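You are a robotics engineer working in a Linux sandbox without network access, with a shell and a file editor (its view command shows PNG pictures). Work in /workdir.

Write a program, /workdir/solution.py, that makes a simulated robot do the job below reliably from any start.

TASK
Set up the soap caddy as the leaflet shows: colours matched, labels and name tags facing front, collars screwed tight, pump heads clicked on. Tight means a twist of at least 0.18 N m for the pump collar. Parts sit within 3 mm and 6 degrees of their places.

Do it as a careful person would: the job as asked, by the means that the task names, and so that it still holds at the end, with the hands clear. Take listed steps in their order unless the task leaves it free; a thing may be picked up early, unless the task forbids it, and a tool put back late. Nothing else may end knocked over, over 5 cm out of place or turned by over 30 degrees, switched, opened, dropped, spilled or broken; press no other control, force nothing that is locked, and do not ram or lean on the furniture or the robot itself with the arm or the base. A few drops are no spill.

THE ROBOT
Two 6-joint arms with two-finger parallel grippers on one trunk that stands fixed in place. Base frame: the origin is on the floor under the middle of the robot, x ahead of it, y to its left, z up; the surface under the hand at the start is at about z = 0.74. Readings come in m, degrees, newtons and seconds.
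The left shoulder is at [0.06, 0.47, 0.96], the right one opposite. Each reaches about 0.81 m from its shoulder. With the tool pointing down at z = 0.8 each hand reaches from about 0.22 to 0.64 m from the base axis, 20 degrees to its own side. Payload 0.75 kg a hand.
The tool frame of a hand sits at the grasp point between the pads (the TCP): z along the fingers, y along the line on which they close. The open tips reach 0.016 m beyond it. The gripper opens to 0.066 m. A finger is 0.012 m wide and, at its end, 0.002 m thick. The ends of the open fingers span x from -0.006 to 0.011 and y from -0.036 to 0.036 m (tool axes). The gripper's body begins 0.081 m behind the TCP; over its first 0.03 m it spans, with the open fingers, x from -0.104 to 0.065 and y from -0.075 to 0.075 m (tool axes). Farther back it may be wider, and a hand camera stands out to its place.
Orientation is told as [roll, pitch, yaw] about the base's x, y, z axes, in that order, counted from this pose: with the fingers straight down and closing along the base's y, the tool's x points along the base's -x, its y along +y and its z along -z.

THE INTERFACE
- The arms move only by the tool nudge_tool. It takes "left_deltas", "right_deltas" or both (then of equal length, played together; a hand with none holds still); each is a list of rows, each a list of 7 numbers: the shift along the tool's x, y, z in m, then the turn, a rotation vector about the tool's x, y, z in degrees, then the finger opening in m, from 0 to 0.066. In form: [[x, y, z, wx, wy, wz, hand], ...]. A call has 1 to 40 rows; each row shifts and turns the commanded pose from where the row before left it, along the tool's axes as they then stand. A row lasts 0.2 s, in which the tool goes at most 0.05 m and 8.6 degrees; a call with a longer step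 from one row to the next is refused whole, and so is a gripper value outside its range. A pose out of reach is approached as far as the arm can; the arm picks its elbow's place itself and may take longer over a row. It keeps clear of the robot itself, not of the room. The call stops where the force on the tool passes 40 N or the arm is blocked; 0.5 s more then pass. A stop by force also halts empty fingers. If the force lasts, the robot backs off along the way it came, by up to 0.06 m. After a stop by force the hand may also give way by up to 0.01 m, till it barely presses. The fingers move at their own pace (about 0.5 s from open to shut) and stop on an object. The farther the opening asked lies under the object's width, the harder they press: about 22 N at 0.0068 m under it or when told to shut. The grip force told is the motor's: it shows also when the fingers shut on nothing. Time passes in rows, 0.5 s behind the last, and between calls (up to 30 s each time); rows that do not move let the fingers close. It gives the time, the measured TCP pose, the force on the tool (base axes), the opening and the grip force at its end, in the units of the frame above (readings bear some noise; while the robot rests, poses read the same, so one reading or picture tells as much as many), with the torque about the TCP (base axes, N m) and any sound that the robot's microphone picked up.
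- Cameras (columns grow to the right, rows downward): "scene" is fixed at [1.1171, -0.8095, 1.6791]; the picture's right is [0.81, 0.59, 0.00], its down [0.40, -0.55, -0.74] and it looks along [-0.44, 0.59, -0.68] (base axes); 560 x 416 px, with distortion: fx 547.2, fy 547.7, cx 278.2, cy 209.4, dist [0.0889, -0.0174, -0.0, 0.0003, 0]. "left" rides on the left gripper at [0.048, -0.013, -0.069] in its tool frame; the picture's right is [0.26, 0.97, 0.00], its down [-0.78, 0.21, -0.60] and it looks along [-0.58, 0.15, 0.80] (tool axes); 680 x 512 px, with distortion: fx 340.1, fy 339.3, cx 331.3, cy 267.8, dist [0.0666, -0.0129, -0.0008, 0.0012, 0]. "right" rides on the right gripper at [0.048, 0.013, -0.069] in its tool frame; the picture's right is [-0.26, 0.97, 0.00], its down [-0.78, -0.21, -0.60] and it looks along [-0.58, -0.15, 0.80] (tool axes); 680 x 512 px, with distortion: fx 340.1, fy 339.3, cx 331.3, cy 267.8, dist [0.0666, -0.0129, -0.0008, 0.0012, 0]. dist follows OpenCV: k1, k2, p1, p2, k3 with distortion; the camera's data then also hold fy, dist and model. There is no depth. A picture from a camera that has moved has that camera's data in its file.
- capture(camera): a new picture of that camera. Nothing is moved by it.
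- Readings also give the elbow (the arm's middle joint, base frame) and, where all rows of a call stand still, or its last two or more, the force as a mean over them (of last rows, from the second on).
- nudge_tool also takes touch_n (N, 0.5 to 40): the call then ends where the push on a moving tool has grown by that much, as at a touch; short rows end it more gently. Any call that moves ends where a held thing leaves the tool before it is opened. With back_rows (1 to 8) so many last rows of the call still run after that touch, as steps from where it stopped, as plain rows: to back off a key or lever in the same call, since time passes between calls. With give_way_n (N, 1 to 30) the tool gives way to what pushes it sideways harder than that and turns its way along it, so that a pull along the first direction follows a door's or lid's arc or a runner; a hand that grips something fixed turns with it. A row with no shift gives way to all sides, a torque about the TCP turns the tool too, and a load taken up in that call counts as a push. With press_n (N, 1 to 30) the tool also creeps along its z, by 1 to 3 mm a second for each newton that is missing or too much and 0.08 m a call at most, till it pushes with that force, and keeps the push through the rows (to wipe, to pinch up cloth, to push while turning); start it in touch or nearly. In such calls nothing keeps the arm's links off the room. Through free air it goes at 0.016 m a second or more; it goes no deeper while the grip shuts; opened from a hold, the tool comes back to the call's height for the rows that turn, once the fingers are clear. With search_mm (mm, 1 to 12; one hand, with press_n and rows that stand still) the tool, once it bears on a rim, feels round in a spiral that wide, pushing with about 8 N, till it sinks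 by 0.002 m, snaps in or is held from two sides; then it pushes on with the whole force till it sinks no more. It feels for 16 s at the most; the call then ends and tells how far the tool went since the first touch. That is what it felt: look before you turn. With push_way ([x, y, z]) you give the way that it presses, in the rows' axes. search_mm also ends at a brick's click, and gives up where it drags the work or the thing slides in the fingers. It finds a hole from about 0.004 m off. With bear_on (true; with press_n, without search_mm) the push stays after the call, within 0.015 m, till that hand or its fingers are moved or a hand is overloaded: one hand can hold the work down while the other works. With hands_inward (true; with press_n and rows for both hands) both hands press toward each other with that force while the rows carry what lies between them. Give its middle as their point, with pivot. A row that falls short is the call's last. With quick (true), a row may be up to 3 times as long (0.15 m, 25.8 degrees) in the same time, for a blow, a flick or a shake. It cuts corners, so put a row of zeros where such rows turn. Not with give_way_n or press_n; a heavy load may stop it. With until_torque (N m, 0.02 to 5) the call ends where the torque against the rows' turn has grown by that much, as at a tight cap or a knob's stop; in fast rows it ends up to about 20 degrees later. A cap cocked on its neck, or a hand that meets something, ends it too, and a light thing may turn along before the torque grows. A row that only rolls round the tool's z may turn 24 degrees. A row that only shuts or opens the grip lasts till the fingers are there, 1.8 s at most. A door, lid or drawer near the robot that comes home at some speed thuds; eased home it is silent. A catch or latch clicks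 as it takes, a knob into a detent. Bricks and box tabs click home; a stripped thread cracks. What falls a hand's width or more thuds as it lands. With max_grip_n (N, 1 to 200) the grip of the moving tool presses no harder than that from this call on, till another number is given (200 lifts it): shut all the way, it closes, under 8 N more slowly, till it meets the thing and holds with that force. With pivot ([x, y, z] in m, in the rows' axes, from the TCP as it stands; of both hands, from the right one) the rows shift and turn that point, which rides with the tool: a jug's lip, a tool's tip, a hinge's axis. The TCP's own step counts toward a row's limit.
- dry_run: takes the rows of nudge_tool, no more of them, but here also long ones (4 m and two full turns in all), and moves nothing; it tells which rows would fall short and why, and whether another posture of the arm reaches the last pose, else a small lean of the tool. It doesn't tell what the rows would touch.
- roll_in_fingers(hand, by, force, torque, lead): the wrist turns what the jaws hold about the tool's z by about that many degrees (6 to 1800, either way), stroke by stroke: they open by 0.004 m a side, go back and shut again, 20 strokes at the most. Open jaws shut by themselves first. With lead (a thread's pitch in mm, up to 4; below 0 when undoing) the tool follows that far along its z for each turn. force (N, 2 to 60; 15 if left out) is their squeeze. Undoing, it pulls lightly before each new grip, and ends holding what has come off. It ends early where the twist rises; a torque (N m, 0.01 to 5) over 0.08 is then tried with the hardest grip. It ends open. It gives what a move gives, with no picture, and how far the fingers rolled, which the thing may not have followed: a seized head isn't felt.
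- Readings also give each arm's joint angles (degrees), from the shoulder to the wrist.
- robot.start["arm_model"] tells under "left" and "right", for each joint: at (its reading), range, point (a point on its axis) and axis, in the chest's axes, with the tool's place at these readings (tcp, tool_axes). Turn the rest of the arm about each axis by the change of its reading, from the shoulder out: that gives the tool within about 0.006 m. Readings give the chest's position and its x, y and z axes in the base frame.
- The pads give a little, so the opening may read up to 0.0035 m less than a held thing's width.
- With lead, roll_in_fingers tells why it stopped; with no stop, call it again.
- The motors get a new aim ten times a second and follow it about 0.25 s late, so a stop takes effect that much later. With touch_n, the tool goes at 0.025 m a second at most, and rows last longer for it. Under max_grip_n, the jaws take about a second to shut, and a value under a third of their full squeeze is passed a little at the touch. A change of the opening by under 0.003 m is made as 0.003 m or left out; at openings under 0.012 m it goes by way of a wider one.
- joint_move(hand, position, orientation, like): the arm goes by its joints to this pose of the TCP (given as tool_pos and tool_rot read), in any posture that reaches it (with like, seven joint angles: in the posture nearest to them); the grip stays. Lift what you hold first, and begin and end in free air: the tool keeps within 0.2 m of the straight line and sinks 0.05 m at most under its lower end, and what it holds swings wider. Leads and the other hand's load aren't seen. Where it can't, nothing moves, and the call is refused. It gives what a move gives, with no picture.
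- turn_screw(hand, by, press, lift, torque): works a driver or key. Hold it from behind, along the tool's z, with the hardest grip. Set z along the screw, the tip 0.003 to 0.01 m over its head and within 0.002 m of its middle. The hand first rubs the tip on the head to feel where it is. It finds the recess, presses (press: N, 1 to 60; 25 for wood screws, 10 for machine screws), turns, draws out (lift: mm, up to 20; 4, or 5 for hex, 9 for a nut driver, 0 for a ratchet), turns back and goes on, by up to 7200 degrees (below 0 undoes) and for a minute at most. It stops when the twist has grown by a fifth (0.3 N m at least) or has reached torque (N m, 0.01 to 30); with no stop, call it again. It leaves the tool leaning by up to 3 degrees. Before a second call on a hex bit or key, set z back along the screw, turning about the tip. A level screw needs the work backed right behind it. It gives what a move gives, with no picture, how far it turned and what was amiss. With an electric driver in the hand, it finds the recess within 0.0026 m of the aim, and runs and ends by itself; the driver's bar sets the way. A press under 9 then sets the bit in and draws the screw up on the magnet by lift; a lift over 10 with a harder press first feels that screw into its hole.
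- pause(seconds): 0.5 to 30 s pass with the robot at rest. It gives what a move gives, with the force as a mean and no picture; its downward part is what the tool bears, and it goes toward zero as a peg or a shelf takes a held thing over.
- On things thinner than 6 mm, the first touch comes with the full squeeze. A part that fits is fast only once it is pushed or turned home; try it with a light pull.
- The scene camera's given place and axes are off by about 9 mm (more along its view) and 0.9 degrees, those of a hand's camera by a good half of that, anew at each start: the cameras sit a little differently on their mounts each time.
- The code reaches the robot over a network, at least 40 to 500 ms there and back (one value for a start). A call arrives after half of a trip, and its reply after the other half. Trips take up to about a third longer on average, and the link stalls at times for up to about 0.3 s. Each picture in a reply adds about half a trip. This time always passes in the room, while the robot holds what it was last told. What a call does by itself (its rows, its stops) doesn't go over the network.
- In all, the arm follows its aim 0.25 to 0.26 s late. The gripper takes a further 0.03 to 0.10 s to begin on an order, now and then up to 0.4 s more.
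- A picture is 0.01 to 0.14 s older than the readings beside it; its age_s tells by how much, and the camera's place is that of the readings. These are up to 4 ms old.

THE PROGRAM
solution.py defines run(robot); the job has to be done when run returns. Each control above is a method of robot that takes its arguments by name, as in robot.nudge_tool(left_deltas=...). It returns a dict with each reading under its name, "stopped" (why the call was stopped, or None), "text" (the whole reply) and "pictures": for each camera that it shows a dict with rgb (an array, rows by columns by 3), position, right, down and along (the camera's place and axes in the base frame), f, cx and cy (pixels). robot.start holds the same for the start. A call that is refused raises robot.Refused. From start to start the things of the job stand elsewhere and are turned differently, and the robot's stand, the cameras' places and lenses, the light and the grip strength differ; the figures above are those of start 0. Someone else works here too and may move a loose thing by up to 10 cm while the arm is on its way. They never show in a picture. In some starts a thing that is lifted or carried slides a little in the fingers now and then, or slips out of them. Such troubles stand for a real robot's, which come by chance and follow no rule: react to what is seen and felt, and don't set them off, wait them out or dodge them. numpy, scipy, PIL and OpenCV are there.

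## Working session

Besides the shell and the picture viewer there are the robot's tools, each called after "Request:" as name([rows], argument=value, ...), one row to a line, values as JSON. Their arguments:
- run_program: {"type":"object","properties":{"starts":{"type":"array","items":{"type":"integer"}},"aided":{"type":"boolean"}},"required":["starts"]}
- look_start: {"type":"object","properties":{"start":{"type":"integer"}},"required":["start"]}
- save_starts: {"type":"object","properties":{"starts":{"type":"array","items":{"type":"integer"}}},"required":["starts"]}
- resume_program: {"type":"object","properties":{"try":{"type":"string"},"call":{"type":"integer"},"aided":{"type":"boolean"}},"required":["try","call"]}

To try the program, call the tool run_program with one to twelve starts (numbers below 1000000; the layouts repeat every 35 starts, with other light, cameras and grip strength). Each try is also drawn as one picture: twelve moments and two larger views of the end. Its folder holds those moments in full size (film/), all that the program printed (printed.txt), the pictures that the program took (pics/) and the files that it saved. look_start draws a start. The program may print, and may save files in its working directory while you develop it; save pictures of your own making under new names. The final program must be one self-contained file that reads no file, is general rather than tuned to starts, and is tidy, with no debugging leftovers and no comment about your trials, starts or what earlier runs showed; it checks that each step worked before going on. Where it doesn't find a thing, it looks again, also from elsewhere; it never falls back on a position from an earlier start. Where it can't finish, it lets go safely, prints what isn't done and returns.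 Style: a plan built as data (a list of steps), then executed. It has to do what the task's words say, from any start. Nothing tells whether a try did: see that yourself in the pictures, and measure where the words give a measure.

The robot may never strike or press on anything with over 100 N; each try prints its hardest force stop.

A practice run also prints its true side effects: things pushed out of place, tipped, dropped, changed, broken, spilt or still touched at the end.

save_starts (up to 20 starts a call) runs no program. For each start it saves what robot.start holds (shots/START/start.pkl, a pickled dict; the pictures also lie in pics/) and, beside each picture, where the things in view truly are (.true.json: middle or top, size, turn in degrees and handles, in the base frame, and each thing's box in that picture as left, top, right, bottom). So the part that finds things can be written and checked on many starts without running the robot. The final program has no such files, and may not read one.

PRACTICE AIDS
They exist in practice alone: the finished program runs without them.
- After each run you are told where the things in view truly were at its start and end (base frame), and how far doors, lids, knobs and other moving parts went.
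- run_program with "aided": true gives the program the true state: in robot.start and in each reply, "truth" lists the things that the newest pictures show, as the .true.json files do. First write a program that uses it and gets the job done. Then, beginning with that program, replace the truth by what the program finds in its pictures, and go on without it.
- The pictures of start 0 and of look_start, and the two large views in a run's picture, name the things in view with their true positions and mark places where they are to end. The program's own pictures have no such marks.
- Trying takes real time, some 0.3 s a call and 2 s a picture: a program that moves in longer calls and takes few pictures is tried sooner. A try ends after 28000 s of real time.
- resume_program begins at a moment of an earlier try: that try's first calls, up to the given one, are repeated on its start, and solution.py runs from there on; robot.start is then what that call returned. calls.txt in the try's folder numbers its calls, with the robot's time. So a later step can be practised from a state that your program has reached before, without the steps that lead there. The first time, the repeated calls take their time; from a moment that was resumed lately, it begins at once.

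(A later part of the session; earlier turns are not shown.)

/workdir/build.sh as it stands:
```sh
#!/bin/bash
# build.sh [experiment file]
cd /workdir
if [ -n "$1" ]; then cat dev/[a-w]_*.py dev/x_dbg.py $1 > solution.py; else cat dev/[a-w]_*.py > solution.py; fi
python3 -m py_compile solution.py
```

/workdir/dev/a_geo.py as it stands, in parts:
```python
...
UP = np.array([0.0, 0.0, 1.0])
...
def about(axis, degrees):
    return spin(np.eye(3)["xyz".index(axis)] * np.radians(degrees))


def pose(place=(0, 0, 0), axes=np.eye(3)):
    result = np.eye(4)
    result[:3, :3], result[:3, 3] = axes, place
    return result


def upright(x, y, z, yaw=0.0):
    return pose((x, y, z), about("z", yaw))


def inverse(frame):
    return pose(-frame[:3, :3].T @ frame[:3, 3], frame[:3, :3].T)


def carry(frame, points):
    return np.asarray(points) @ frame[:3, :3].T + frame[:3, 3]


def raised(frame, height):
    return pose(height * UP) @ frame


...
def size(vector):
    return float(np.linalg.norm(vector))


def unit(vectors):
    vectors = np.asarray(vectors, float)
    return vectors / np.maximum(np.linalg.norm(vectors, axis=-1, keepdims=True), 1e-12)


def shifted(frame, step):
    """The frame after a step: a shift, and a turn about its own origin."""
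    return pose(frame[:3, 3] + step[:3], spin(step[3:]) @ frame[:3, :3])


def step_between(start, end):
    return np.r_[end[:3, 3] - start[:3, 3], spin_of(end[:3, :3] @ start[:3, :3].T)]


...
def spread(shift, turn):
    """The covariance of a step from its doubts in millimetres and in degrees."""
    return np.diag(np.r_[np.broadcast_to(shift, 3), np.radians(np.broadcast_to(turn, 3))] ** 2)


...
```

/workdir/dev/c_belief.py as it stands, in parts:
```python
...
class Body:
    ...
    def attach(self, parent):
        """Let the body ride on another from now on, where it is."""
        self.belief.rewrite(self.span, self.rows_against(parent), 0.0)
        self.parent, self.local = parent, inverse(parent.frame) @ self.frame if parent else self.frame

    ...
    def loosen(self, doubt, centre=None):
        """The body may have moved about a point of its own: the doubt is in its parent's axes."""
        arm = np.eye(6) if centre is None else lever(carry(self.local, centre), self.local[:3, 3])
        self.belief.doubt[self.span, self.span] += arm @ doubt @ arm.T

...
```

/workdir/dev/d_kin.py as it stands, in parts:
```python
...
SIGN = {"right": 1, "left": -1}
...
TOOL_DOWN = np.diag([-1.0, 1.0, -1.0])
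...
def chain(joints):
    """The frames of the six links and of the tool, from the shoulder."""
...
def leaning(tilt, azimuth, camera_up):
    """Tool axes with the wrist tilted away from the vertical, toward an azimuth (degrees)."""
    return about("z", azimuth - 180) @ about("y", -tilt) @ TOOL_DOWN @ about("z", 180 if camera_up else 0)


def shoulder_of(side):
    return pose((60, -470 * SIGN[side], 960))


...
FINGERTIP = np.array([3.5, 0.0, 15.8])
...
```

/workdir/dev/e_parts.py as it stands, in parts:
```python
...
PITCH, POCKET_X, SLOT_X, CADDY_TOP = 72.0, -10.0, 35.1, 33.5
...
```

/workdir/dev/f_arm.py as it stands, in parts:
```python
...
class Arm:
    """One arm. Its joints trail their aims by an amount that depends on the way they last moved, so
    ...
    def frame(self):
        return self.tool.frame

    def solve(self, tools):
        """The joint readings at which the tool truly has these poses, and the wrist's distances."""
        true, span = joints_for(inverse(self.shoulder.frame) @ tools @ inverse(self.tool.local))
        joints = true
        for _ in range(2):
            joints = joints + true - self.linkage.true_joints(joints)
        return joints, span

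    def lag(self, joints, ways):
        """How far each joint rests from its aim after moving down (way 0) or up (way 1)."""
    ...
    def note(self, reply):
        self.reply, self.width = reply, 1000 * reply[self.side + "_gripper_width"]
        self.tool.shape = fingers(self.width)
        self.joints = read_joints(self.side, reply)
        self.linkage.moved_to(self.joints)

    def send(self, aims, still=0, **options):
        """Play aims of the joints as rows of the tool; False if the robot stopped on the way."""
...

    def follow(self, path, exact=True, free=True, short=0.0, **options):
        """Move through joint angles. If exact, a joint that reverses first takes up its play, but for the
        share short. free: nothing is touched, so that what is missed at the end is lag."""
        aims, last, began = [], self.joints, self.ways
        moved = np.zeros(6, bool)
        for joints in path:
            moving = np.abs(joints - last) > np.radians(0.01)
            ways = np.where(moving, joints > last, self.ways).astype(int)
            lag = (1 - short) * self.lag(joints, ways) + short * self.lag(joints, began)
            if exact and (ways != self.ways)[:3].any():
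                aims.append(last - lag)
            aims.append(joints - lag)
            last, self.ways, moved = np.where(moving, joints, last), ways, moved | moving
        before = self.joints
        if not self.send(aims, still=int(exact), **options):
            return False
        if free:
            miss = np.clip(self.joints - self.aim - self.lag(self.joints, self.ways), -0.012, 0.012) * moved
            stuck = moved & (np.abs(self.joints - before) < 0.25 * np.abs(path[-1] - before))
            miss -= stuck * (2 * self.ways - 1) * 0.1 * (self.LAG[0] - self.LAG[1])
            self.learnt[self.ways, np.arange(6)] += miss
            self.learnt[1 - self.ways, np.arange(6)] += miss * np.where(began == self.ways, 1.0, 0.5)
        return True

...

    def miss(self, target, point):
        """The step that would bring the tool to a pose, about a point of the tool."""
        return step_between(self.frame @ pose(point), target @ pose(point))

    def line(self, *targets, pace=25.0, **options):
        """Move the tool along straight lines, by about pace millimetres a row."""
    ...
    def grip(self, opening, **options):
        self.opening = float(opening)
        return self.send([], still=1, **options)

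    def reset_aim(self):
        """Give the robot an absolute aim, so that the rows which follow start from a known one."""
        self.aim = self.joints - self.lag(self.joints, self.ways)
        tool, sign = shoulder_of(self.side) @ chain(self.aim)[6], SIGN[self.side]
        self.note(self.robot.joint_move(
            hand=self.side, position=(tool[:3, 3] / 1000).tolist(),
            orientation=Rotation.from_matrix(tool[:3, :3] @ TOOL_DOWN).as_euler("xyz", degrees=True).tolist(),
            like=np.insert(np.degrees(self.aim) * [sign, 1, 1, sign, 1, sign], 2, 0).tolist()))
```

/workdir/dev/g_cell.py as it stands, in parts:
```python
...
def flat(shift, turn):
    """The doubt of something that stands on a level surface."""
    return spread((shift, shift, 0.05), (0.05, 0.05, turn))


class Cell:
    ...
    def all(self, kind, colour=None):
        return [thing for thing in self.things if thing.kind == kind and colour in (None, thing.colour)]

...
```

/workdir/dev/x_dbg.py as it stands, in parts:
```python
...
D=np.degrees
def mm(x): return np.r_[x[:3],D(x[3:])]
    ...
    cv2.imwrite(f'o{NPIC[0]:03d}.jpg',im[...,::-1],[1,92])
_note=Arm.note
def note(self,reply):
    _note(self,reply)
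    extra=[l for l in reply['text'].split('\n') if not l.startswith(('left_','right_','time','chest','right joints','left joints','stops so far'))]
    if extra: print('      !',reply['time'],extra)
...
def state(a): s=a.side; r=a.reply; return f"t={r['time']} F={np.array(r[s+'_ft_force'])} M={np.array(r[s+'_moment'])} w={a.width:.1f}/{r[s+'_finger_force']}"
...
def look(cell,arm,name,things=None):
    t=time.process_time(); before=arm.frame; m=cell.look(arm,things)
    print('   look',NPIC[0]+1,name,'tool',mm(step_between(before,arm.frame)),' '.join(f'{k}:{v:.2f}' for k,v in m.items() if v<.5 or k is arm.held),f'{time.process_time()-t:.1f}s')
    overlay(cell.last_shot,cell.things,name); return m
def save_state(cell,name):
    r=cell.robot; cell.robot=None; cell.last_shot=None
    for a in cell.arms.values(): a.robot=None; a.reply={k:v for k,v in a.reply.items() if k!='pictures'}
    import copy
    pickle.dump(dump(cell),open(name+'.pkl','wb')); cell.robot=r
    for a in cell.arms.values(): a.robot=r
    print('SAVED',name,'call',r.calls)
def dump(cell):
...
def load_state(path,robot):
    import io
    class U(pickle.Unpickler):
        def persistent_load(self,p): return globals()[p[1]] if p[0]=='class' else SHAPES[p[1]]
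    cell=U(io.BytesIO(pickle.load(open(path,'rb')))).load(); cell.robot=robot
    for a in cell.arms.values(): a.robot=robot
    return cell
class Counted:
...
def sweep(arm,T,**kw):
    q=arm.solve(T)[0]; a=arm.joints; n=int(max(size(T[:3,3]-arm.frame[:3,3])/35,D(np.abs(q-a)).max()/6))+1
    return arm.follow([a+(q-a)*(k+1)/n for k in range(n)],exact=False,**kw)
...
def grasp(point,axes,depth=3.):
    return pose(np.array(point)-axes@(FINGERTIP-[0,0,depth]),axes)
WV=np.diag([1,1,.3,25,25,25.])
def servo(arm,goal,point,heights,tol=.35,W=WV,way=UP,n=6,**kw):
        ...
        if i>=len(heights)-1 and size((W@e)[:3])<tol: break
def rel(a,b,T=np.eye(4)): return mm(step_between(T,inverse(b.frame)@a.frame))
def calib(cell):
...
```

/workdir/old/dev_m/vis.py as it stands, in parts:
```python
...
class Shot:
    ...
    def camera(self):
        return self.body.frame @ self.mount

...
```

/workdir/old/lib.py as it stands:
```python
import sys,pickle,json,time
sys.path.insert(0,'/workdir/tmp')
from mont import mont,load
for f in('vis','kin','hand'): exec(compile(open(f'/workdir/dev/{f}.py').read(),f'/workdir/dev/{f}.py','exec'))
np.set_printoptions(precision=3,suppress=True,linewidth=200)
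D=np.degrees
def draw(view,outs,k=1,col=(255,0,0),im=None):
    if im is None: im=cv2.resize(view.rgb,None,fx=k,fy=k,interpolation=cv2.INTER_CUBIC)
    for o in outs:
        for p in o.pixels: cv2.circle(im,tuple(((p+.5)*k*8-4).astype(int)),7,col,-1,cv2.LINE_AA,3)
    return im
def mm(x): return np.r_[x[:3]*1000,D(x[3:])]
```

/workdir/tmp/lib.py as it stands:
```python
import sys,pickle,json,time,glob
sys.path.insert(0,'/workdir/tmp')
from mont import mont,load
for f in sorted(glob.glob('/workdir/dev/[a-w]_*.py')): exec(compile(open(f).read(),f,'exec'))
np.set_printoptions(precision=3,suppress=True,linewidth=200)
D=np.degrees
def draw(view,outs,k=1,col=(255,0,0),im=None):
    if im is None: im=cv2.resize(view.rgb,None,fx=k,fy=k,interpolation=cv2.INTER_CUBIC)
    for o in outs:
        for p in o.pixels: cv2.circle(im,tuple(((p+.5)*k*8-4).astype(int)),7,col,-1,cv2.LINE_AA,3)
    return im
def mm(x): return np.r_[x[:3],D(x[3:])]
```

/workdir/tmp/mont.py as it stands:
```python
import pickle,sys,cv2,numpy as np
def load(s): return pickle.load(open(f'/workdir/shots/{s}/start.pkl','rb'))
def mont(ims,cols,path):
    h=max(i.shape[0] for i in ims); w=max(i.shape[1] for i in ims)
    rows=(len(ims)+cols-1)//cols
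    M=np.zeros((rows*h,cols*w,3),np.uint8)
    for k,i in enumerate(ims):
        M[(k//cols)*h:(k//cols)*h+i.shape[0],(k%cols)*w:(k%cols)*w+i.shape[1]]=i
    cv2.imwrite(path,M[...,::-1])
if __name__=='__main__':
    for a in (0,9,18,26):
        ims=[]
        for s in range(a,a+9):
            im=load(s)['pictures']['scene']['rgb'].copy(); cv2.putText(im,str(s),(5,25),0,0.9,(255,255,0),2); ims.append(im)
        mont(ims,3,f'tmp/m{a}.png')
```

Request:
resume_program(try="013_start7", call=22)

```text
start 7: the program ran to its end; ended at 122 s after 61 calls; force stops 0; side effects: none; picture: runs/017_start7/film.png
truly, at the start (base frame, m): square pump bottle middle [0.429, -0.317, 0.803], turned 98.0 degrees; name tag middle [0.524, -0.232, 0.762], turned 90.0 degrees; dip tube pump middle [0.41, 0.191, 0.819], turned 90.0 degrees; lock clip middle [0.605, -0.403, 0.75], turned 90.0 degrees; square pump bottle middle [0.429, -0.232, 0.803], turned 84.0 degrees; name tag middle [0.523, -0.402, 0.762], turned 90.0 degrees; dip tube pump middle [0.41, 0.263, 0.819], turned 90.0 degrees; lock clip middle [0.606, -0.318, 0.75], turned 90.0 degrees; square pump bottle middle [0.428, -0.402, 0.803], turned 94.0 degrees; name tag middle [0.524, -0.317, 0.762], turned 90.0 degrees; dip tube pump middle [0.411, 0.335, 0.819], turned 90.0 degrees; lock clip middle [0.606, -0.233, 0.75], turned 90.0 degrees; pump collar middle [0.507, 0.178, 0.752], turned 90.0 degrees; press-on pump head middle [0.6, 0.181, 0.754], turned 105.0 degrees; pump collar middle [0.507, 0.263, 0.752], turned 90.0 degrees; press-on pump head middle [0.601, 0.26, 0.754], turned 80.0 degrees
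truly, at the end (base frame, m): square pump bottle middle [0.429, -0.317, 0.803], turned 98.0 degrees; name tag middle [0.524, -0.232, 0.762], turned 90.0 degrees; dip tube pump middle [0.41, 0.191, 0.819], turned 90.0 degrees; lock clip middle [0.605, -0.403, 0.75], turned 90.0 degrees; square pump bottle middle [0.429, -0.232, 0.803], turned 84.0 degrees; name tag middle [0.523, -0.402, 0.762], turned 90.0 degrees; dip tube pump middle [0.41, 0.263, 0.819], turned 90.0 degrees; lock clip middle [0.606, -0.318, 0.75], turned 90.0 degrees; square pump bottle middle [0.428, -0.402, 0.803], turned 94.0 degrees; name tag middle [0.524, -0.317, 0.762], turned 90.0 degrees; dip tube pump middle [0.411, 0.335, 0.819], turned 90.0 degrees; lock clip middle [0.606, -0.233, 0.75], turned 90.0 degrees; pump collar middle [0.507, 0.178, 0.752], turned 90.0 degrees; press-on pump head middle [0.6, 0.181, 0.754], turned 105.0 degrees; pump collar middle [0.507, 0.263, 0.752], turned 90.0 degrees; press-on pump head middle [0.601, 0.26, 0.754], turned 80.0 degrees
a 0.13 55.7
[[ 0.08 -0.03 -0.15 -0.05  0.05 -0.08 -0.12 -0.19 -0.06 -0.17]
 [ 0.45  0.51  0.63  0.53  0.35  0.3   0.17  0.17  0.46  0.37]
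 [ 0.61  0.51  0.33  0.43  0.62  0.65  0.77  0.89  0.72  0.67]
 [-0.02 -0.15  0.14  0.03 -0.13  0.13  0.12  0.01 -0.08  0.15]
 [-0.04  0.14  0.21  0.07 -0.   -0.08 -0.21 -0.34 -0.06 -0.09]
 [-0.15 -0.09 -0.33 -0.11  0.22 -0.12 -0.22 -0.21  0.08 -0.35]]
std [0.07 0.1  0.09 0.12 0.1  0.19 0.28 0.44 0.51 0.1  0.1  0.12]
b 0.13 71.9
[[-0.08 -0.07 -0.19 -0.12 -0.16 -0.15 -0.08 -0.14 -0.09 -0.17]
 [ 0.3   0.36  0.42  0.42  0.29  0.39  0.31  0.16  0.17  0.08]
 [ 0.68  0.69  0.68  0.6   0.72  0.68  0.7   0.61  0.78  0.79]
 [ 0.01 -0.06  0.06 -0.1  -0.05 -0.04 -0.07 -0.02 -0.    0.07]
 [ 0.09  0.06 -0.04  0.   -0.13  0.02 -0.11  0.08 -0.13 -0.06]
 [-0.05 -0.41 -0.52 -0.27 -0.48 -0.21 -0.22 -0.08 -0.31 -0.02]]
std [0.05 0.06 0.06 0.06 0.09 0.16 0.18 0.34 0.57 0.07 0.07 0.19]
c 0.13 90.0
[[-0.25 -0.25 -0.14 -0.02 -0.06 -0.19 -0.23 -0.11 -0.15 -0.19]
 [ 0.2   0.11  0.42  0.27  0.16  0.03  0.15  0.48  0.44  0.31]
 [ 1.09  1.39  0.58  0.98  1.09  1.32  0.86  0.52  0.73  0.94]
 [-0.08 -0.11 -0.03 -0.17 -0.1  -0.07  0.05 -0.31 -0.13 -0.18]
 [-0.31 -0.65  0.24 -0.29 -0.34 -0.28 -0.09  0.18 -0.12 -0.31]
 [-0.13  0.02 -0.2   0.27 -0.04 -0.14 -0.21  0.1  -0.3  -0.05]]
std [0.06 0.13 0.28 0.11 0.28 0.2  0.29 0.53 0.59 0.12 0.13 0.14]
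d 0.13 106.2
[[ 0.   -0.13 -0.21 -0.21 -0.25 -0.31 -0.21 -0.22 -0.23 -0.15]
 [ 0.21  0.33  0.28  0.32  0.23  0.12  0.33  0.39  0.38  0.35]
 [ 1.    0.87  0.85  0.91  0.99  1.13  0.87  0.74  0.75  0.66]
 [ 0.02  0.04  0.04 -0.08 -0.02 -0.04 -0.06 -0.02  0.06 -0.05]
 [-0.2  -0.09 -0.2  -0.1  -0.26 -0.18  0.01  0.    0.06 -0.09]
 [-0.17 -0.38 -0.42 -0.09 -0.06 -0.36 -0.61 -0.27 -0.42 -0.32]]
std [0.05 0.07 0.08 0.05 0.08 0.16 0.28 0.46 0.35 0.09 0.1  0.14]
e 0.13 122.3
[[ 0.09  0.03 -0.08 -0.11 -0.02 -0.05 -0.19 -0.31 -0.21 -0.2 ]
 [-0.04  0.02  0.03  0.08 -0.06 -0.08  0.13  0.09  0.33  0.2 ]
 [ 1.29  1.13  1.11  1.17  1.1   1.09  1.06  1.01  0.82  0.97]
 [-0.11 -0.25  0.07 -0.09 -0.21 -0.32  0.1  -0.03 -0.14  0.08]
 [-0.3  -0.21 -0.21 -0.33 -0.23 -0.33 -0.12 -0.2  -0.28 -0.36]
 [ 0.23  0.18  0.08  0.11  0.26  0.32 -0.27 -0.41 -0.23 -0.14]]
std [0.06 0.09 0.07 0.16 0.08 0.15 0.45 0.42 0.74 0.09 0.18 0.08]
```

```bash
cd /workdir && python3 - <<'E'
s=open('dev/f_arm.py').read()
a=s.index('        before = self.joints\n'); b=s.index('    def miss(')
s=s[:a]+'''        if not self.send(aims, still=int(exact), **options):
            return False
        if free:
            miss = np.clip(self.joints - path[-1], -0.012, 0.012) * moved
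            self.learnt[self.ways, np.arange(6)] += 0.6 * miss
            self.learnt[1 - self.ways, np.arange(6)] += 0.3 * miss
        return True

'''+s[b:]
s=s.replace("exact=True, free=True, short=0.0, **options","exact=True, free=True, **options").replace("a joint that reverses first takes up its play, but for the\n        share short. free","a joint that reverses first takes up its play.\n        free")
s=s.replace("lag = (1 - short) * self.lag(joints, ways) + short * self.lag(joints, began)","lag = self.lag(joints, ways)").replace("aims, last, began = [], self.joints, self.ways\n        moved = np.zeros(6, bool)","aims, last, moved = [], self.joints, np.zeros(6, bool)")
open('dev/f_arm.py','w').write(s)
E
cat > exp/e12.py <<'E'
def seek(arm,way,press,mm_,rows=2):
    r=arm.robot.nudge_tool(**{arm.side+'_deltas':[[0.]*6+[arm.opening/1000]]*rows},press_n=press,search_mm=mm_,push_way=(arm.frame[:3,:3].T@way).tolist())
    arm.note(r); arm.aim=arm.joints-arm.lag(arm.joints,arm.ways)
def run(robot):
    robot=Counted(robot); cell=load_state('/workdir/runs/013_start7/s1.pkl',robot); R=cell.arms['right']; caddy=cell.all('caddy')[0]; b=R.held
    R.learnt*=0; seat=upright(POCKET_X,0,CADDY_TOP)
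    goal=lambda x,y,h,yaw=0: caddy.frame@seat@upright(x,y,h,yaw)@inverse(b.local)
    for x,y in((0,0),(2,0),(0,-3),(-3,3)):
        print('OFFSET',x,y)
        for h in(16,9,5,2): R.line(goal(x,y,h),pace=4); print(h,rel(b,caddy,seat),D(R.joints-R.aim))
        seek(R,-UP,8,5); print('seek',rel(b,caddy,seat),state(R))
        b.loosen(spread(.3,1),(0,0,111)); caddy.loosen(flat(1,.5)); look(cell,R,'in'); print('rel',rel(b,caddy,seat),mm(step_between(np.eye(4),caddy.frame)))
        R.line(raised(R.frame,8),pace=4,free=False); R.line(goal(0,0,12),pace=5,free=False); R.reset_aim(); R.learnt*=0
        b.loosen(spread(.3,1),(0,0,111)); caddy.loosen(flat(1,.5)); look(cell,R,'out'); print('rel',rel(b,caddy,seat),mm(step_between(np.eye(4),caddy.frame)))
E
./build.sh exp/e12.py
```

```text
(no output)
```

Request:
resume_program(try="013_start7", call=59)

```text
start 7: the program ran to its end; ended at 205 s after 40 calls; force stops 0; side effects: sc bottle1 is still touched; picture: runs/018_start7/film.png
truly, at the start (base frame, m): square pump bottle middle [0.429, -0.317, 0.803], turned 98.0 degrees; name tag middle [0.524, -0.232, 0.762], turned 90.0 degrees; dip tube pump middle [0.41, 0.191, 0.819], turned 90.0 degrees; lock clip middle [0.605, -0.403, 0.75], turned 90.0 degrees; square pump bottle middle [0.429, -0.232, 0.803], turned 84.0 degrees; name tag middle [0.523, -0.402, 0.762], turned 90.0 degrees; dip tube pump middle [0.41, 0.263, 0.819], turned 90.0 degrees; lock clip middle [0.606, -0.318, 0.75], turned 90.0 degrees; square pump bottle middle [0.428, -0.402, 0.803], turned 94.0 degrees; name tag middle [0.524, -0.317, 0.762], turned 90.0 degrees; dip tube pump middle [0.411, 0.335, 0.819], turned 90.0 degrees; lock clip middle [0.606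, -0.233, 0.75], turned 90.0 degrees; pump collar middle [0.507, 0.178, 0.752], turned 90.0 degrees; press-on pump head middle [0.6, 0.181, 0.754], turned 105.0 degrees; pump collar middle [0.507, 0.263, 0.752], turned 90.0 degrees; press-on pump head middle [0.601, 0.26, 0.754], turned 80.0 degrees
truly, at the end (base frame, m): square pump bottle middle [0.429, -0.317, 0.803], turned 98.0 degrees; name tag middle [0.524, -0.232, 0.762], turned 90.0 degrees; dip tube pump middle [0.41, 0.191, 0.819], turned 90.0 degrees; lock clip middle [0.605, -0.403, 0.75], turned 90.0 degrees; square pump bottle middle [0.48, -0.021, 0.835], turned 93.0 degrees; name tag middle [0.523, -0.402, 0.762], turned 90.0 degrees; dip tube pump middle [0.41, 0.263, 0.819], turned 90.0 degrees; lock clip middle [0.606, -0.318, 0.75], turned 90.0 degrees; square pump bottle middle [0.428, -0.402, 0.803], turned 94.0 degrees; name tag middle [0.524, -0.317, 0.762], turned 90.0 degrees; dip tube pump middle [0.411, 0.335, 0.819], turned 90.0 degrees; lock clip middle [0.606, -0.233, 0.75], turned 90.0 degrees; pump collar middle [0.507, 0.178, 0.752], turned 90.0 degrees; press-on pump head middle [0.6, 0.181, 0.754], turned 105.0 degrees; pump collar middle [0.507, 0.263, 0.752], turned 90.0 degrees; press-on pump head middle [0.601, 0.26, 0.754], turned 80.0 degrees
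] [0.05 0.64 0.55 0.08 0.12 0.21]
9 [ 1.69  0.44 10.61  0.06  0.15  0.08] [-0.16  0.7  -0.35  0.4   0.74 -0.03]
5 [ 3.08 -0.19  6.03  0.03 -0.09 -0.1 ] [-0.19  0.7  -0.39  0.25  0.69 -0.06]
2 [ 1.41  0.24  1.26 -0.06 -0.06 -0.04] [-0.06  0.66 -0.09 -0.11  0.49  0.12]
      ! 135.0 ['the right tool went since the first touch: [0.003, 0.0046, -0.0001]']
seek [ 7.53  7.97 -1.72  0.76 -1.21 -0.87] t=135.0 F=[-5.  -6.7 10.3] M=[-0.02 -0.1  -0.02] w=22.8/26.4
   look 3 in tool [ 0.    0.32 -0.03  0.05 -0.01  0.04] pump:0.40 orange bottle:0.73 0.3s
rel [ 5.83  4.92 -1.34 -1.04 -0.33  2.49] [29.28 12.33 -0.16  0.12  0.07  0.44]
   look 4 out tool [-0.11  0.01  0.14 -0.05 -0.03  0.11] orange bottle:0.67 0.1s
rel [-11.93   7.2   -1.43  -0.32   0.66   0.72] [29.16 12.43 -0.19  0.15  0.06  0.48]
OFFSET 0 -3
16 [ 0.06 -2.64 16.21  0.17  0.19 -0.09] [-0.    2.31  0.31  0.17  0.04  0.01]
9 [ 0.78 -2.66 10.51  0.16  0.04 -0.18] [-0.22  0.7  -0.33  0.33  0.52 -0.1 ]
5 [-0.48 -3.47  4.98  0.07  0.16 -0.14] [-0.25  0.59 -0.03  0.43  0.43 -0.08]
2 [-0.3  -3.25  2.6   0.15  0.07 -0.02] [-0.3   0.41  0.2   0.55  0.29 -0.18]
      ! 167.4 ['the right tool went since the first touch: [-0.0017, -0.0022, 0.0]']
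seek [  0.91  -2.75 -26.38   1.28  -1.49  -1.23] t=167.4 F=[-2.4 -0.8  8.1] M=[ 0.2  -0.01  0.16] w=22.8/27.4
   look 5 in tool [-0.26  0.33 -0.22  0.04  0.03  0.01] orange bottle:0.78 0.1s
rel [  1.09  -1.41 -26.15   1.31  -1.07   0.03] [28.45 11.79 -0.25  0.15  0.06  0.85]
   look 6 out tool [ 0.07 -0.08 -0.04 -0.06 -0.03  0.03] pump:0.48 orange bottle:0.66 0.1s
rel [-0.41 -1.63 -4.13 -0.46 -0.37  0.11] [24.2   8.36 -0.28  0.19  0.06  2.52]
OFFSET -3 3
16 [-4.71  2.87 13.09 -0.11  0.23  0.33] [-0.07  2.25  0.98  0.07 -0.36 -0.2 ]
9 [-3.8   2.37 10.45 -0.25  0.27 -0.03] [ 0.12  0.86 -0.55  0.23  1.09 -0.29]
5 [-2.39  1.71  3.77 -0.09 -0.18 -0.17] [ 0.11  2.15  0.39 -0.08  0.14 -0.  ]
2 [-0.21  3.63  6.08  0.22 -0.55 -0.18] [ 0.11  0.47  0.62 -0.42  0.22  0.24]
      ! 199.3 ['the right tool went since the first touch: [-0.0002, 0.0006, -0.0006]']
seek [ 3.87  8.99 -2.16  1.65 -1.5  -1.67] t=199.3 F=[-6.2 -7.   9.2] M=[ 0.06 -0.07 -0.01] w=22.1/26.6
   look 7 in tool [-0.08  0.14  0.01  0.05  0.03 -0.02] orange bottle:0.72 0.2s
rel [ 0.9   8.52 -2.23  1.22 -0.03  3.  ] [24.11  8.42 -0.31  0.21  0.05  2.56]
   look 8 out tool [ 0.03  0.06  0.31 -0.01 -0.06  0.06] pump:0.15 orange bottle:0.76 0.3s
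rel [-6.25 -1.95 -1.04 -0.64  0.88  0.18] [24.06  8.41 -0.34  0.22  0.01  2.52]
```

```bash
cd /workdir && head -30 runs/018_start7/printed.txt
```

```text
OFFSET 0 0
16 [-1.49  0.49 13.75 -0.05  0.24 -0.02] [ 0.17  2.39  0.14 -0.01  0.22  0.2 ]
9 [-0.69 -0.19 10.56 -0.14  0.15  0.05] [ 0.16  0.75 -0.35  0.21  0.84  0.08]
5 [ 0.7   0.71  6.5  -0.02 -0.03  0.07] [ 0.16  0.93 -0.83  0.19  1.04 -0.2 ]
2 [ 0.76 -0.42  1.68 -0.04 -0.06 -0.28] [ 0.15  2.47 -0.62 -0.01  0.86  0.17]
      ! 105.0 ['the right tool went since the first touch: [-0.0002, 0.0015, -0.002]']
seek [ 6.9   5.9  -3.23  1.91 -2.36 -0.81] t=105.0 F=[-6.7 -6.9  8.9] M=[ 0.06 -0.1   0.01] w=23.0/26.9
   look 1 in tool [-0.42  0.32  0.03  0.04  0.05  0.06] orange bottle:0.81 0.2s
rel [ 1.75  6.64 -2.91  2.02 -0.14 -1.75] [29.24 12.22 -0.1   0.09  0.07  0.45]
   look 2 out tool [ 0.13 -0.25  0.26 -0.12 -0.05  0.08] pump:0.46 orange bottle:0.66 0.2s
rel [-4.15  3.61  1.09  0.87 -0.83  0.62] [29.22 12.31 -0.13  0.1   0.07  0.47]
OFFSET 2 0
16 [ 1.02 -0.38 15.59  0.03  0.29 -0.19] [0.05 0.64 0.55 0.08 0.12 0.21]
9 [ 1.69  0.44 10.61  0.06  0.15  0.08] [-0.16  0.7  -0.35  0.4   0.74 -0.03]
5 [ 3.08 -0.19  6.03  0.03 -0.09 -0.1 ] [-0.19  0.7  -0.39  0.25  0.69 -0.06]
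2 [ 1.41  0.24  1.26 -0.06 -0.06 -0.04] [-0.06  0.66 -0.09 -0.11  0.49  0.12]
      ! 135.0 ['the right tool went since the first touch: [0.003, 0.0046, -0.0001]']
seek [ 7.53  7.97 -1.72  0.76 -1.21 -0.87] t=135.0 F=[-5.  -6.7 10.3] M=[-0.02 -0.1  -0.02] w=22.8/26.4
   look 3 in tool [ 0.    0.32 -0.03  0.05 -0.01  0.04] pump:0.40 orange bottle:0.73 0.3s
rel [ 5.83  4.92 -1.34 -1.04 -0.33  2.49] [29.28 12.33 -0.16  0.12  0.07  0.44]
   look 4 out tool [-0.11  0.01  0.14 -0.05 -0.03  0.11] orange bottle:0.67 0.1s
rel [-11.93   7.2   -1.43  -0.32   0.66   0.72] [29.16 12.43 -0.19  0.15  0.06  0.48]
OFFSET 0 -3
16 [ 0.06 -2.64 16.21  0.17  0.19 -0.09] [-0.    2.31  0.31  0.17  0.04  0.01]
9 [ 0.78 -2.66 10.51  0.16  0.04 -0.18] [-0.22  0.7  -0.33  0.33  0.52 -0.1 ]
5 [-0.48 -3.47  4.98  0.07  0.16 -0.14] [-0.25  0.59 -0.03  0.43  0.43 -0.08]
2 [-0.3  -3.25  2.6   0.15  0.07 -0.02] [-0.3   0.41  0.2   0.55  0.29 -0.18]
      ! 167.4 ['the right tool went since the first touch: [-0.0017, -0.0022, 0.0]']
seek [  0.91  -2.75 -26.38   1.28  -1.49  -1.23] t=167.4 F=[-2.4 -0.8  8.1] M=[ 0.2  -0.01  0.16] w=22.8/27.4
   look 5 in tool [-0.26  0.33 -0.22  0.04  0.03  0.01] orange bottle:0.78 0.1s
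```

```bash
cd /workdir && cat >> dev/x_dbg.py <<'E'
def jm(self,aim):
    self.aim=aim
    tool, sign = shoulder_of(self.side) @ chain(self.aim)[6], SIGN[self.side]
    self.note(self.robot.joint_move(hand=self.side, position=(tool[:3, 3] / 1000).tolist(),
            orientation=Rotation.from_matrix(tool[:3, :3] @ TOOL_DOWN).as_euler("xyz", degrees=True).tolist(),
            like=np.insert(np.degrees(self.aim) * [sign, 1, 1, sign, 1, sign], 2, 0).tolist()))
E
cat > exp/e10.py <<'E'
def run(robot):
    robot=Counted(robot); cell=load_state('/workdir/runs/013_start7/s0.pkl',robot); R=cell.arms['right']
    R.line(pose((40,-200,260),leaning(20,165,1))); out=[]
    d=np.radians([1,1,-1,1,1,1]); c0=R.aim.copy()
    for mode,s,n,kick in(('jm',.13,9,[.6,2,1.5,1.5,1.5,3]),('jm',.13,9,[0,0,0,0,0,3]),('jm',1.,9,None),('jm',0.,6,[.6,2,1.5,1.5,1.5,3]),('row',0.,6,[.6,2,1.5,1.5,1.5,3])):
        jm(R,c0-3*d); jm(R,c0); E=[]
        for k in range(n):
            aim=c0+d*s*(k+1)
            if mode=='jm':
                if kick: jm(R,aim-d*kick)
                jm(R,aim)
            else: R.send([aim-d*kick]*2+[aim],still=1)
            E.append(np.r_[D(R.joints-aim),mm(step_between(chain(aim)[6],chain(R.joints)[6]))])
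        E=np.array(E); print(mode,s,R.reply['time']); print(E.T[:6]); print('std',np.diff(E,axis=0).std(0)/1.41)
E
./build.sh exp/e10.py
```

```text
(no output)
```

Request:
resume_program(try="013_start7", call=22)

```text
start 7: the program ran to its end; ended at 118 s after 74 calls; force stops 0; side effects: none; picture: runs/019_start7/film.png
truly, at the start (base frame, m): square pump bottle middle [0.429, -0.317, 0.803], turned 98.0 degrees; name tag middle [0.524, -0.232, 0.762], turned 90.0 degrees; dip tube pump middle [0.41, 0.191, 0.819], turned 90.0 degrees; lock clip middle [0.605, -0.403, 0.75], turned 90.0 degrees; square pump bottle middle [0.429, -0.232, 0.803], turned 84.0 degrees; name tag middle [0.523, -0.402, 0.762], turned 90.0 degrees; dip tube pump middle [0.41, 0.263, 0.819], turned 90.0 degrees; lock clip middle [0.606, -0.318, 0.75], turned 90.0 degrees; square pump bottle middle [0.428, -0.402, 0.803], turned 94.0 degrees; name tag middle [0.524, -0.317, 0.762], turned 90.0 degrees; dip tube pump middle [0.411, 0.335, 0.819], turned 90.0 degrees; lock clip middle [0.606, -0.233, 0.75], turned 90.0 degrees; pump collar middle [0.507, 0.178, 0.752], turned 90.0 degrees; press-on pump head middle [0.6, 0.181, 0.754], turned 105.0 degrees; pump collar middle [0.507, 0.263, 0.752], turned 90.0 degrees; press-on pump head middle [0.601, 0.26, 0.754], turned 80.0 degrees
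truly, at the end (base frame, m): square pump bottle middle [0.429, -0.317, 0.803], turned 98.0 degrees; name tag middle [0.524, -0.232, 0.762], turned 90.0 degrees; dip tube pump middle [0.41, 0.191, 0.819], turned 90.0 degrees; lock clip middle [0.605, -0.403, 0.75], turned 90.0 degrees; square pump bottle middle [0.429, -0.232, 0.803], turned 84.0 degrees; name tag middle [0.523, -0.402, 0.762], turned 90.0 degrees; dip tube pump middle [0.41, 0.263, 0.819], turned 90.0 degrees; lock clip middle [0.606, -0.318, 0.75], turned 90.0 degrees; square pump bottle middle [0.428, -0.402, 0.803], turned 94.0 degrees; name tag middle [0.524, -0.317, 0.762], turned 90.0 degrees; dip tube pump middle [0.411, 0.335, 0.819], turned 90.0 degrees; lock clip middle [0.606, -0.233, 0.75], turned 90.0 degrees; pump collar middle [0.507, 0.178, 0.752], turned 90.0 degrees; press-on pump head middle [0.6, 0.181, 0.754], turned 105.0 degrees; pump collar middle [0.507, 0.263, 0.752], turned 90.0 degrees; press-on pump head middle [0.601, 0.26, 0.754], turned 80.0 degrees
jm 0.13 60.0
[[-0.1  -0.07 -0.12 -0.07 -0.09 -0.08 -0.09 -0.06 -0.08]
 [ 0.24  0.36  0.44  0.32  0.25  0.3   0.36  0.4   0.19]
 [ 0.98  0.82  0.61  0.77  1.    0.83  0.72  0.62  1.08]
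 [-0.3  -0.22 -0.24 -0.22 -0.29 -0.27 -0.26 -0.3  -0.23]
 [-0.29 -0.14  0.08  0.01 -0.37 -0.15  0.02  0.09 -0.34]
 [-0.27 -0.37 -0.01 -0.36 -0.18 -0.23 -0.34 -0.07 -0.19]]
std [0.02 0.08 0.16 0.04 0.18 0.16 0.24 0.18 0.24 0.06 0.08 0.17]
jm 0.13 80.5
[[-0.1  -0.12 -0.14 -0.03 -0.09 -0.14 -0.15 -0.06 -0.12]
 [ 0.41  0.51  0.37  0.52  0.41  0.4   0.35  0.48  0.53]
 [ 0.67  0.56  0.68  0.47  0.6   0.6   0.68  0.53  0.44]
 [ 0.11  0.08 -0.03 -0.03  0.1   0.14  0.06  0.01  0.05]
 [ 0.04  0.05 -0.06  0.12  0.06 -0.02 -0.11 -0.1   0.26]
 [-0.26 -0.25 -0.44 -0.04 -0.47 -0.43 -0.41 -0.06 -0.34]]
std [0.04 0.07 0.09 0.05 0.11 0.19 0.23 0.44 0.21 0.07 0.09 0.15]
jm 1.0 91.6
[[-0.09 -0.04 -0.06  0.02  0.01  0.02  0.07  0.03 -0.03]
 [ 0.26  0.05  0.15  0.34  0.17  0.25  0.23  0.36  0.54]
 [ 1.02  1.33  1.08  0.83  1.05  1.01  1.12  0.75  0.54]
 [-0.04 -0.25 -0.13 -0.26 -0.18 -0.26 -0.36 -0.35 -0.25]
 [-0.37 -0.6  -0.36 -0.05 -0.43 -0.26 -0.54  0.   -0.01]
 [-0.2  -0.02 -0.32 -0.12  0.14 -0.22  0.16  0.12 -0.21]]
std [0.03 0.1  0.17 0.08 0.22 0.2  0.23 0.27 0.32 0.13 0.13 0.15]
jm 0.0 106.0
[[-0.07 -0.11 -0.12 -0.17 -0.05 -0.12]
 [ 0.2   0.35  0.32  0.5   0.38  0.12]
 [ 1.07  0.77  0.89  0.53  0.8   1.08]
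 [-0.28 -0.17 -0.14  0.04 -0.37 -0.16]
 [-0.47 -0.08 -0.26  0.09 -0.18 -0.47]
 [ 0.08 -0.22 -0.27 -0.4  -0.15 -0.12]]
std [0.05 0.12 0.2  0.16 0.21 0.13 0.12 0.09 0.23 0.13 0.16 0.05]
row 0.0 117.6
[[-0.06  0.04 -0.08  0.04 -0.09  0.11]
 [ 0.38  0.42  0.18  0.38  0.49  0.52]
 [ 0.8   0.52  1.08  0.66  0.45  0.67]
 [-0.17 -0.27 -0.03 -0.18  0.04 -0.27]
 [ 0.04  0.21 -0.19  0.1   0.21 -0.08]
 [-0.05  0.03  0.08  0.08 -0.22  0.1 ]]
std [0.09 0.1  0.26 0.15 0.2  0.14 0.3  0.46 0.68 0.11 0.1  0.04]
```

```bash
cd /workdir && python3 - <<'E'
s=open('dev/f_arm.py').read()
a=s.index('    def reset_aim(')
s=s[:a]+'''    def aim_at(self, aim):
        """Give the joints an absolute aim: it is met more exactly than the end of a row."""
        tool, sign = shoulder_of(self.side) @ chain(aim)[6], SIGN[self.side]
        try:
            self.note(self.robot.joint_move(
                hand=self.side, position=(tool[:3, 3] / 1000).tolist(),
                orientation=Rotation.from_matrix(tool[:3, :3] @ TOOL_DOWN).as_euler("xyz", degrees=True).tolist(),
                like=np.insert(np.degrees(aim) * [sign, 1, 1, sign, 1, sign], 2, 0).tolist()))
            self.aim = self.joints if self.reply["stopped"] else aim
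        except self.robot.Refused:
            self.send([aim], still=1)

    def reset_aim(self):
        self.aim_at(self.joints - self.lag(self.joints, self.ways))

    def run_up(self, target, point, way, length=5.0):
        """Joint angles a little short of a pose, from which every joint has to move to get there, while
        a point of the tool goes straight along the way."""
        turns = np.radians(1.2) * np.array(list(itertools.product((-1, 0, 1), repeat=3)))
        starts = [shifted(target @ pose(point), np.r_[-length * way, turn]) @ pose(-point) for turn in turns]
        joints = self.solve(np.array(starts + [target]))[0]
        moves = np.abs(joints[:-1] - joints[-1]) / np.radians([0.2, 0.4, 0.6, 0.5, 0.6, 0.3])
        return joints[np.argmax(np.minimum(moves, 1).prod(1) - 0.01 * np.abs(turns).sum(1))] - joints[-1]

    def stroke(self, target, run_up, gain=0.0):
        """Back off by the run-up and go to a pose; the share gain of what is missed is learnt as lag."""
        joints, self.ways = self.solve(target)[0], (run_up < 0).astype(int)
        self.aim_at(joints + run_up - self.lag(joints, 1 - self.ways))
        self.aim_at(joints - self.lag(joints, self.ways))
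        self.learnt[self.ways, np.arange(6)] += gain * (self.joints - joints)
'''
open('dev/f_arm.py','w').write(s)
s=open('dev/x_dbg.py').read()
s=s.replace("    _note(self,reply)\n","    _note(self,reply); LOG.append((self.side,self.joints,np.array(reply[self.side+'_ft_force']),np.array(reply[self.side+'_moment']),getattr(self,'_abs',None),self.ways.copy(),str(self.held),reply['time'])); self._abs=None\n")
s=s.replace("_note=Arm.note\n","_note=Arm.note; LOG=[]\n_aim_at=Arm.aim_at\ndef aim_at(self,aim): self._abs=aim.copy(); _aim_at(self,aim)\nArm.aim_at=aim_at\ndef save_log(): pickle.dump(LOG,open('log.pkl','wb'))\n")
a=s.index('WV=np.diag'); b=s.index('def rel(')
s=s[:a]+s[b:]
s+='''def rehearse(arm,goal,point,way,n=3,tol=.35):
    up=arm.run_up(goal,point,way)
    for i in range(n):
        arm.stroke(goal,up,1. if i==0 else .6); e=arm.miss(goal,point); print('   stroke',mm(e),D(arm.joints-arm.aim),D(up) if i==0 else '')
        if i and size(np.cross(e[:3],way))<tol: break
    return up
def eye_pose(arm,target,dist,az,el,roll=0):
    d=np.array([np.cos(np.radians(az))*np.cos(np.radians(el)),np.sin(np.radians(az))*np.cos(np.radians(el)),np.sin(np.radians(el))])
    z=-d; x=unit(np.cross(z,UP)); return pose(np.array(target)+dist*d,np.c_[x,np.cross(z,x),z]@about('z',roll))@inverse(arm.camera.local)
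'''
open('dev/x_dbg.py','w').write(s)
E
cat > tmp/t6.py <<'E'
from lib import *
exec(open('/workdir/dev/x_dbg.py').read())
cell=load_state('/workdir/runs/013_start7/s0.pkl',None); L=cell.arms['left']
print(L.camera.local)
for az in(50,70,90):
  for el in(25,40,55):
    for roll in(0,90,180,270):
        T=eye_pose(L,(20,12,70),240,az,el,roll); q,s=L.solve(T)
        if s<595 and abs(D(q[[3,5]])).max()<170 and D(q[4])<122: print(az,el,roll,D(q).round(),s.round(),T[:3,3].round(),T[:3,2])
E
cd tmp && python3 t6.py
```

```text
[[  0.26  -0.78  -0.57  47.93]
 [  0.96   0.21   0.16 -16.  ]
 [ -0.01  -0.59   0.8  -68.46]
 [  0.     0.     0.     1.  ]]
50 25 270 [ -20.   57.   57.  -80.   65. -133.] 560.0 [110. 119. 138.] [-0.01 -0.94 -0.35]
50 40 270 [ -24.   47.   62.  -66.   57. -136.] 548.0 [ 95. 102. 171.] [ 0.06 -0.85 -0.52]
50 55 270 [ -30.   40.   65.  -49.   49. -144.] 543.0 [ 76.  79. 198.] [ 0.16 -0.73 -0.66]
70 25 0 [ -17.   75.   43. -101.   98.  -49.] 584.0 [ 66. 145. 136.] [-0.33 -0.92  0.2 ]
70 25 180 [-27.  56.  39. -30.  84. 100.] 589.0 [ 70. 143. 135.] [-0.17 -0.45 -0.88]
70 25 270 [ -22.   39.   94. -106.   46. -110.] 456.0 [ 68. 143. 138.] [ 0.31 -0.89 -0.35]
70 40 0 [-18.  63.  51. -88.  90. -53.] 571.0 [ 58. 124. 170.] [-0.33 -0.94 -0.06]
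70 40 270 [ -28.   32.   92.  -85.   32. -125.] 463.0 [ 60. 122. 171.] [ 0.35 -0.78 -0.52]
70 55 0 [-22.  55.  51. -75.  83. -62.] 572.0 [ 48.  96. 197.] [-0.32 -0.89 -0.32]
70 55 270 [ -35.   28.   86.  -44.   26. -162.] 484.0 [ 50.  94. 198.] [ 0.4  -0.63 -0.66]
90 25 0 [ -19.   55.   89. -114.   89.  -20.] 472.0 [ 18. 152. 136.] [ 0.01 -0.98  0.2 ]
90 25 90 [-19.  67.  40. -67. 103.  21.] 588.0 [ 20. 153. 133.] [-0.59 -0.73 -0.33]
90 25 180 [-29.  36.  76. -32.  58.  89.] 512.0 [ 22. 152. 135.] [-0.01 -0.48 -0.88]
90 25 270 [ -32.   29.  116. -151.   37.  -79.] 373.0 [ 20. 151. 138.] [ 0.59 -0.73 -0.35]
90 40 0 [ -21.   43.   92. -105.   73.  -29.] 463.0 [ 18. 131. 170.] [ 0.01 -1.   -0.06]
90 40 180 [-36.  41.  57. -14.  75.  71.] 560.0 [ 22. 131. 170.] [-0.01 -0.23 -0.97]
90 40 270 [ -37.   22.  109. -141.   12.  -85.] 402.0 [ 20. 129. 171.] [ 0.59 -0.61 -0.52]
90 55 0 [-25.  36.  88. -89.  59. -47.] 478.0 [ 18. 101. 197.] [ 0.01 -0.95 -0.32]
90 55 270 [-44.  23.  95.  16.  14. 123.] 452.0 [ 20.  99. 198.] [ 0.59 -0.46 -0.66]
```

```bash
cd /workdir && cat > exp/e13.py <<'E'
def run(robot):
    robot=Counted(robot); cell=load_state('/workdir/runs/013_start7/s0.pkl',robot); R=cell.arms['right']; L=cell.arms['left']; caddy=cell.all('caddy')[0]
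    b=cell.all('bottle','orange')[0]; R.learnt*=0
    sweep(L,raised(eye_pose(L,(20,12,70),260,75,25,180),70)); L.line(eye_pose(L,(20,12,70),260,75,25,180)); look(cell,L,'obs')
    G=grasp((0,0,111),leaning(22,205,1),4)
    R.grip(45); sweep(R,raised(b.frame@G,70)); look(cell,R,'hover'); R.line(raised(b.frame@G,20)); look(cell,R,'hover')
    R.line(raised(b.frame@G,6)); look(cell,R,'hover')
    rehearse(R,b.frame@G,FINGERTIP,-UP); look(cell,R,'at'); print(rel(b,R.tool,inverse(G)))
    R.grip(0); print(state(R))
    b.attach(R.tool); R.held=b; b.loosen(spread(.7,1),(0,0,111))
    look(cell,R,'gripped'); print(rel(b,R.tool,inverse(G)))
    R.line(raised(R.frame,20),pace=10); print(state(R)); b.loosen(spread(.3,1),(0,0,111)); look(cell,R,'lifted'); print(rel(b,R.tool,inverse(G)))
    seat=upright(POCKET_X,0,CADDY_TOP)
    goal=lambda x,y,h,yaw=0: caddy.frame@seat@upright(x,y,h,yaw)@inverse(b.local)
    R.line(raised(R.frame,40),goal(0,0,30)); look(cell,R,'over'); R.line(goal(0,0,8)); look(cell,R,'over'); print(rel(b,R.tool,inverse(G)),rel(b,caddy,seat))
    look(cell,L,'obs'); print(rel(b,R.tool,inverse(G)),rel(b,caddy,seat),'axis in tool',b.local[:3,2],'neck',carry(b.local,(0,0,111)))
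    look(cell,R,'over'); print(rel(b,R.tool,inverse(G)),rel(b,caddy,seat))
    save_state(cell,'s1')
    for x,y in((0,0),(1,0),(-1,0),(0,1),(0,-1),(2,0),(0,-2)):
        print('OFFSET',x,y)
        up=rehearse(R,goal(x,y,2.5),b.local[:3,3],-UP)
        b.loosen(spread(.1,.3),(0,0,111)); look(cell,R,'own'); look(cell,L,'obs'); print('rel',rel(b,caddy,seat))
        R.stroke(goal(x,y,-2),up); print('entry',rel(b,caddy,seat),state(R))
        q=R.solve(goal(x,y,-6))[0]; R.aim_at(q-R.lag(q,R.ways)); print('deeper',rel(b,caddy,seat),state(R))
        b.loosen(spread(.1,.5),(0,0,111)); caddy.loosen(flat(.3,.2)); look(cell,R,'own'); look(cell,L,'obs'); print('rel',rel(b,caddy,seat))
        R.line(raised(R.frame,14),pace=4,free=False); b.loosen(spread(.1,.5),(0,0,111)); caddy.loosen(flat(.3,.2)); look(cell,R,'own'); look(cell,L,'obs')
    save_log()
E
./build.sh exp/e13.py
```

```text
(no output)
```

Request:
resume_program(try="013_start7", call=22)

```text
start 7: the program ran to its end; ended at 170 s after 133 calls; force stops 0; side effects: sc bottle1 is still touched; picture: runs/020_start7/film.png
truly, at the start (base frame, m): square pump bottle middle [0.429, -0.317, 0.803], turned 98.0 degrees; name tag middle [0.524, -0.232, 0.762], turned 90.0 degrees; dip tube pump middle [0.41, 0.191, 0.819], turned 90.0 degrees; lock clip middle [0.605, -0.403, 0.75], turned 90.0 degrees; square pump bottle middle [0.429, -0.232, 0.803], turned 84.0 degrees; name tag middle [0.523, -0.402, 0.762], turned 90.0 degrees; dip tube pump middle [0.41, 0.263, 0.819], turned 90.0 degrees; lock clip middle [0.606, -0.318, 0.75], turned 90.0 degrees; square pump bottle middle [0.428, -0.402, 0.803], turned 94.0 degrees; name tag middle [0.524, -0.317, 0.762], turned 90.0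 degrees; dip tube pump middle [0.411, 0.335, 0.819], turned 90.0 degrees; lock clip middle [0.606, -0.233, 0.75], turned 90.0 degrees; pump collar middle [0.507, 0.178, 0.752], turned 90.0 degrees; press-on pump head middle [0.6, 0.181, 0.754], turned 105.0 degrees; pump collar middle [0.507, 0.263, 0.752], turned 90.0 degrees; press-on pump head middle [0.601, 0.26, 0.754], turned 80.0 degrees
truly, at the end (base frame, m): square pump bottle middle [0.429, -0.317, 0.803], turned 98.0 degrees; name tag middle [0.524, -0.232, 0.762], turned 90.0 degrees; dip tube pump middle [0.41, 0.191, 0.819], turned 90.0 degrees; lock clip middle [0.605, -0.403, 0.75], turned 90.0 degrees; square pump bottle middle [0.49, -0.016, 0.846], turned 90.0 degrees; name tag middle [0.523, -0.402, 0.762], turned 90.0 degrees; dip tube pump middle [0.41, 0.263, 0.819], turned 90.0 degrees; lock clip middle [0.606, -0.318, 0.75], turned 90.0 degrees; square pump bottle middle [0.428, -0.402, 0.803], turned 94.0 degrees; name tag middle [0.524, -0.317, 0.762], turned 90.0 degrees; lock clip middle [0.606, -0.233, 0.75], turned 90.0 degrees; pump collar middle [0.507, 0.178, 0.752], turned 90.0 degrees; press-on pump head middle [0.6, 0.181, 0.754], turned 105.0 degrees; pump collar middle [0.507, 0.263, 0.752], turned 90.0 degrees; press-on pump head middle [0.601, 0.26, 0.754], turned 80.0 degrees; press-on pump head middle [0.601, 0.347, 0.754], turned 90.0 degrees
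.2s
OFFSET 2 0
   stroke [ 0.09 -0.38  0.34 -0.05  0.07  0.16] [ 0.26  0.28  1.2  -0.48 -0.36  0.6 ] [ 0.5  -1.27  1.72 -1.35 -1.1   1.01]
   stroke [-1.09  0.43  0.01  0.07  0.13 -0.36] [ 0.16  0.28  1.19 -0.43 -0.46  0.1 ] 
   stroke [ 0.47 -0.08 -0.01  0.15 -0.3   0.13] [ 0.19  0.65  0.39 -0.29  0.32  0.27] 
   look 42 own tool [-0.21  0.06 -0.15 -0.    0.06 -0.  ] pump:0.48 orange bottle:0.73 0.2s
   look 43 obs tool [ 0.03  0.01  0.01  0.02  0.   -0.01] caddy:0.28 tray:0.17 tray:0.24 purple bottle:0.29 teal bottle:0.32 0.4s
rel [ 1.48  0.13  2.24 -0.14  0.23 -0.1 ]
entry [ 1.78  0.63 -2.    0.09  0.02 -0.15] t=149.2 F=[-4.8 -5.8 -0.6] M=[ 0.06 -0.09  0.03] w=22.3/26.6
deeper [ 2.41  1.4  -2.33  0.21 -0.08 -0.12] t=150.1 F=[-2.3 -1.6  2.2] M=[-0.1   0.08  0.01] w=22.3/26.6
   look 44 own tool [-0.08  0.18  0.2   0.03 -0.01  0.03] pump:0.48 orange bottle:0.72 0.2s
   look 45 obs tool [ 0.    0.01  0.    0.01  0.   -0.01] caddy:0.27 tray:0.17 tray:0.27 purple bottle:0.41 teal bottle:0.17 0.4s
rel [ 2.78  1.75 -2.21  0.28 -0.27 -0.09]
   look 46 own tool [-0.11 -0.05  0.31 -0.03  0.01  0.02] orange bottle:0.77 0.2s
   look 47 obs tool [ 0.04 -0.02 -0.07  0.01  0.01 -0.01] caddy:0.30 tray:0.17 tray:0.23 purple bottle:0.33 0.3s
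OFFSET 0 -2
   stroke [ 1.08 -0.5   0.62 -0.2  -0.1   0.09] [ 0.21  0.32  1.1  -0.19 -0.25  0.39] [ 0.5  -1.26  1.67 -1.35 -1.08  1.01]
   stroke [-0.73  0.51  0.3  -0.    0.07  0.09] [ 0.16  0.3   1.2  -0.27 -0.37  0.45] 
   stroke [-0.66  0.33  0.07 -0.01  0.18 -0.38] [ 0.12  0.14  1.54 -0.21 -0.72  0.01] 
   look 48 own tool [-0.07 -0.05 -0.32 -0.01  0.04 -0.02] orange bottle:0.73 0.2s
   look 49 obs tool [ 0.02  0.01 -0.    0.01  0.   -0.01] caddy:0.28 tray:0.17 tray:0.23 purple bottle:0.35 teal bottle:0.28 0.3s
rel [ 0.76 -2.3   2.01  0.02 -0.21  0.38]
entry [-0.12 -2.64 -2.06 -0.24  0.13  0.03] t=164.5 F=[-4.1 -5.9 -0.2] M=[ 0.07 -0.08  0.01] w=22.3/26.9
deeper [ 0.61 -3.46 -4.87 -0.36  0.25  0.01] t=165.5 F=[-2.7 -4.2 -0.8] M=[-0.15  0.06 -0.01] w=22.3/26.6
   look 50 own tool [-0.2   0.23  0.39  0.03  0.01  0.04] pump:0.49 orange bottle:0.74 0.2s
   look 51 obs tool [ 0.01  0.    0.01  0.01  0.   -0.01] caddy:0.28 tray:0.19 tray:0.23 purple bottle:0.44 teal bottle:0.31 0.3s
rel [ 1.13 -2.78 -4.61 -0.15 -0.1   0.36]
   look 52 own tool [-0.1  -0.21  0.06 -0.05  0.03 -0.03] orange bottle:0.72 0.2s
   look 53 obs tool [ 0.03 -0.   -0.05  0.01  0.01 -0.  ] caddy:0.30 tray:0.21 tray:0.26 purple bottle:0.18 orange bottle:0.49 0.2s
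```

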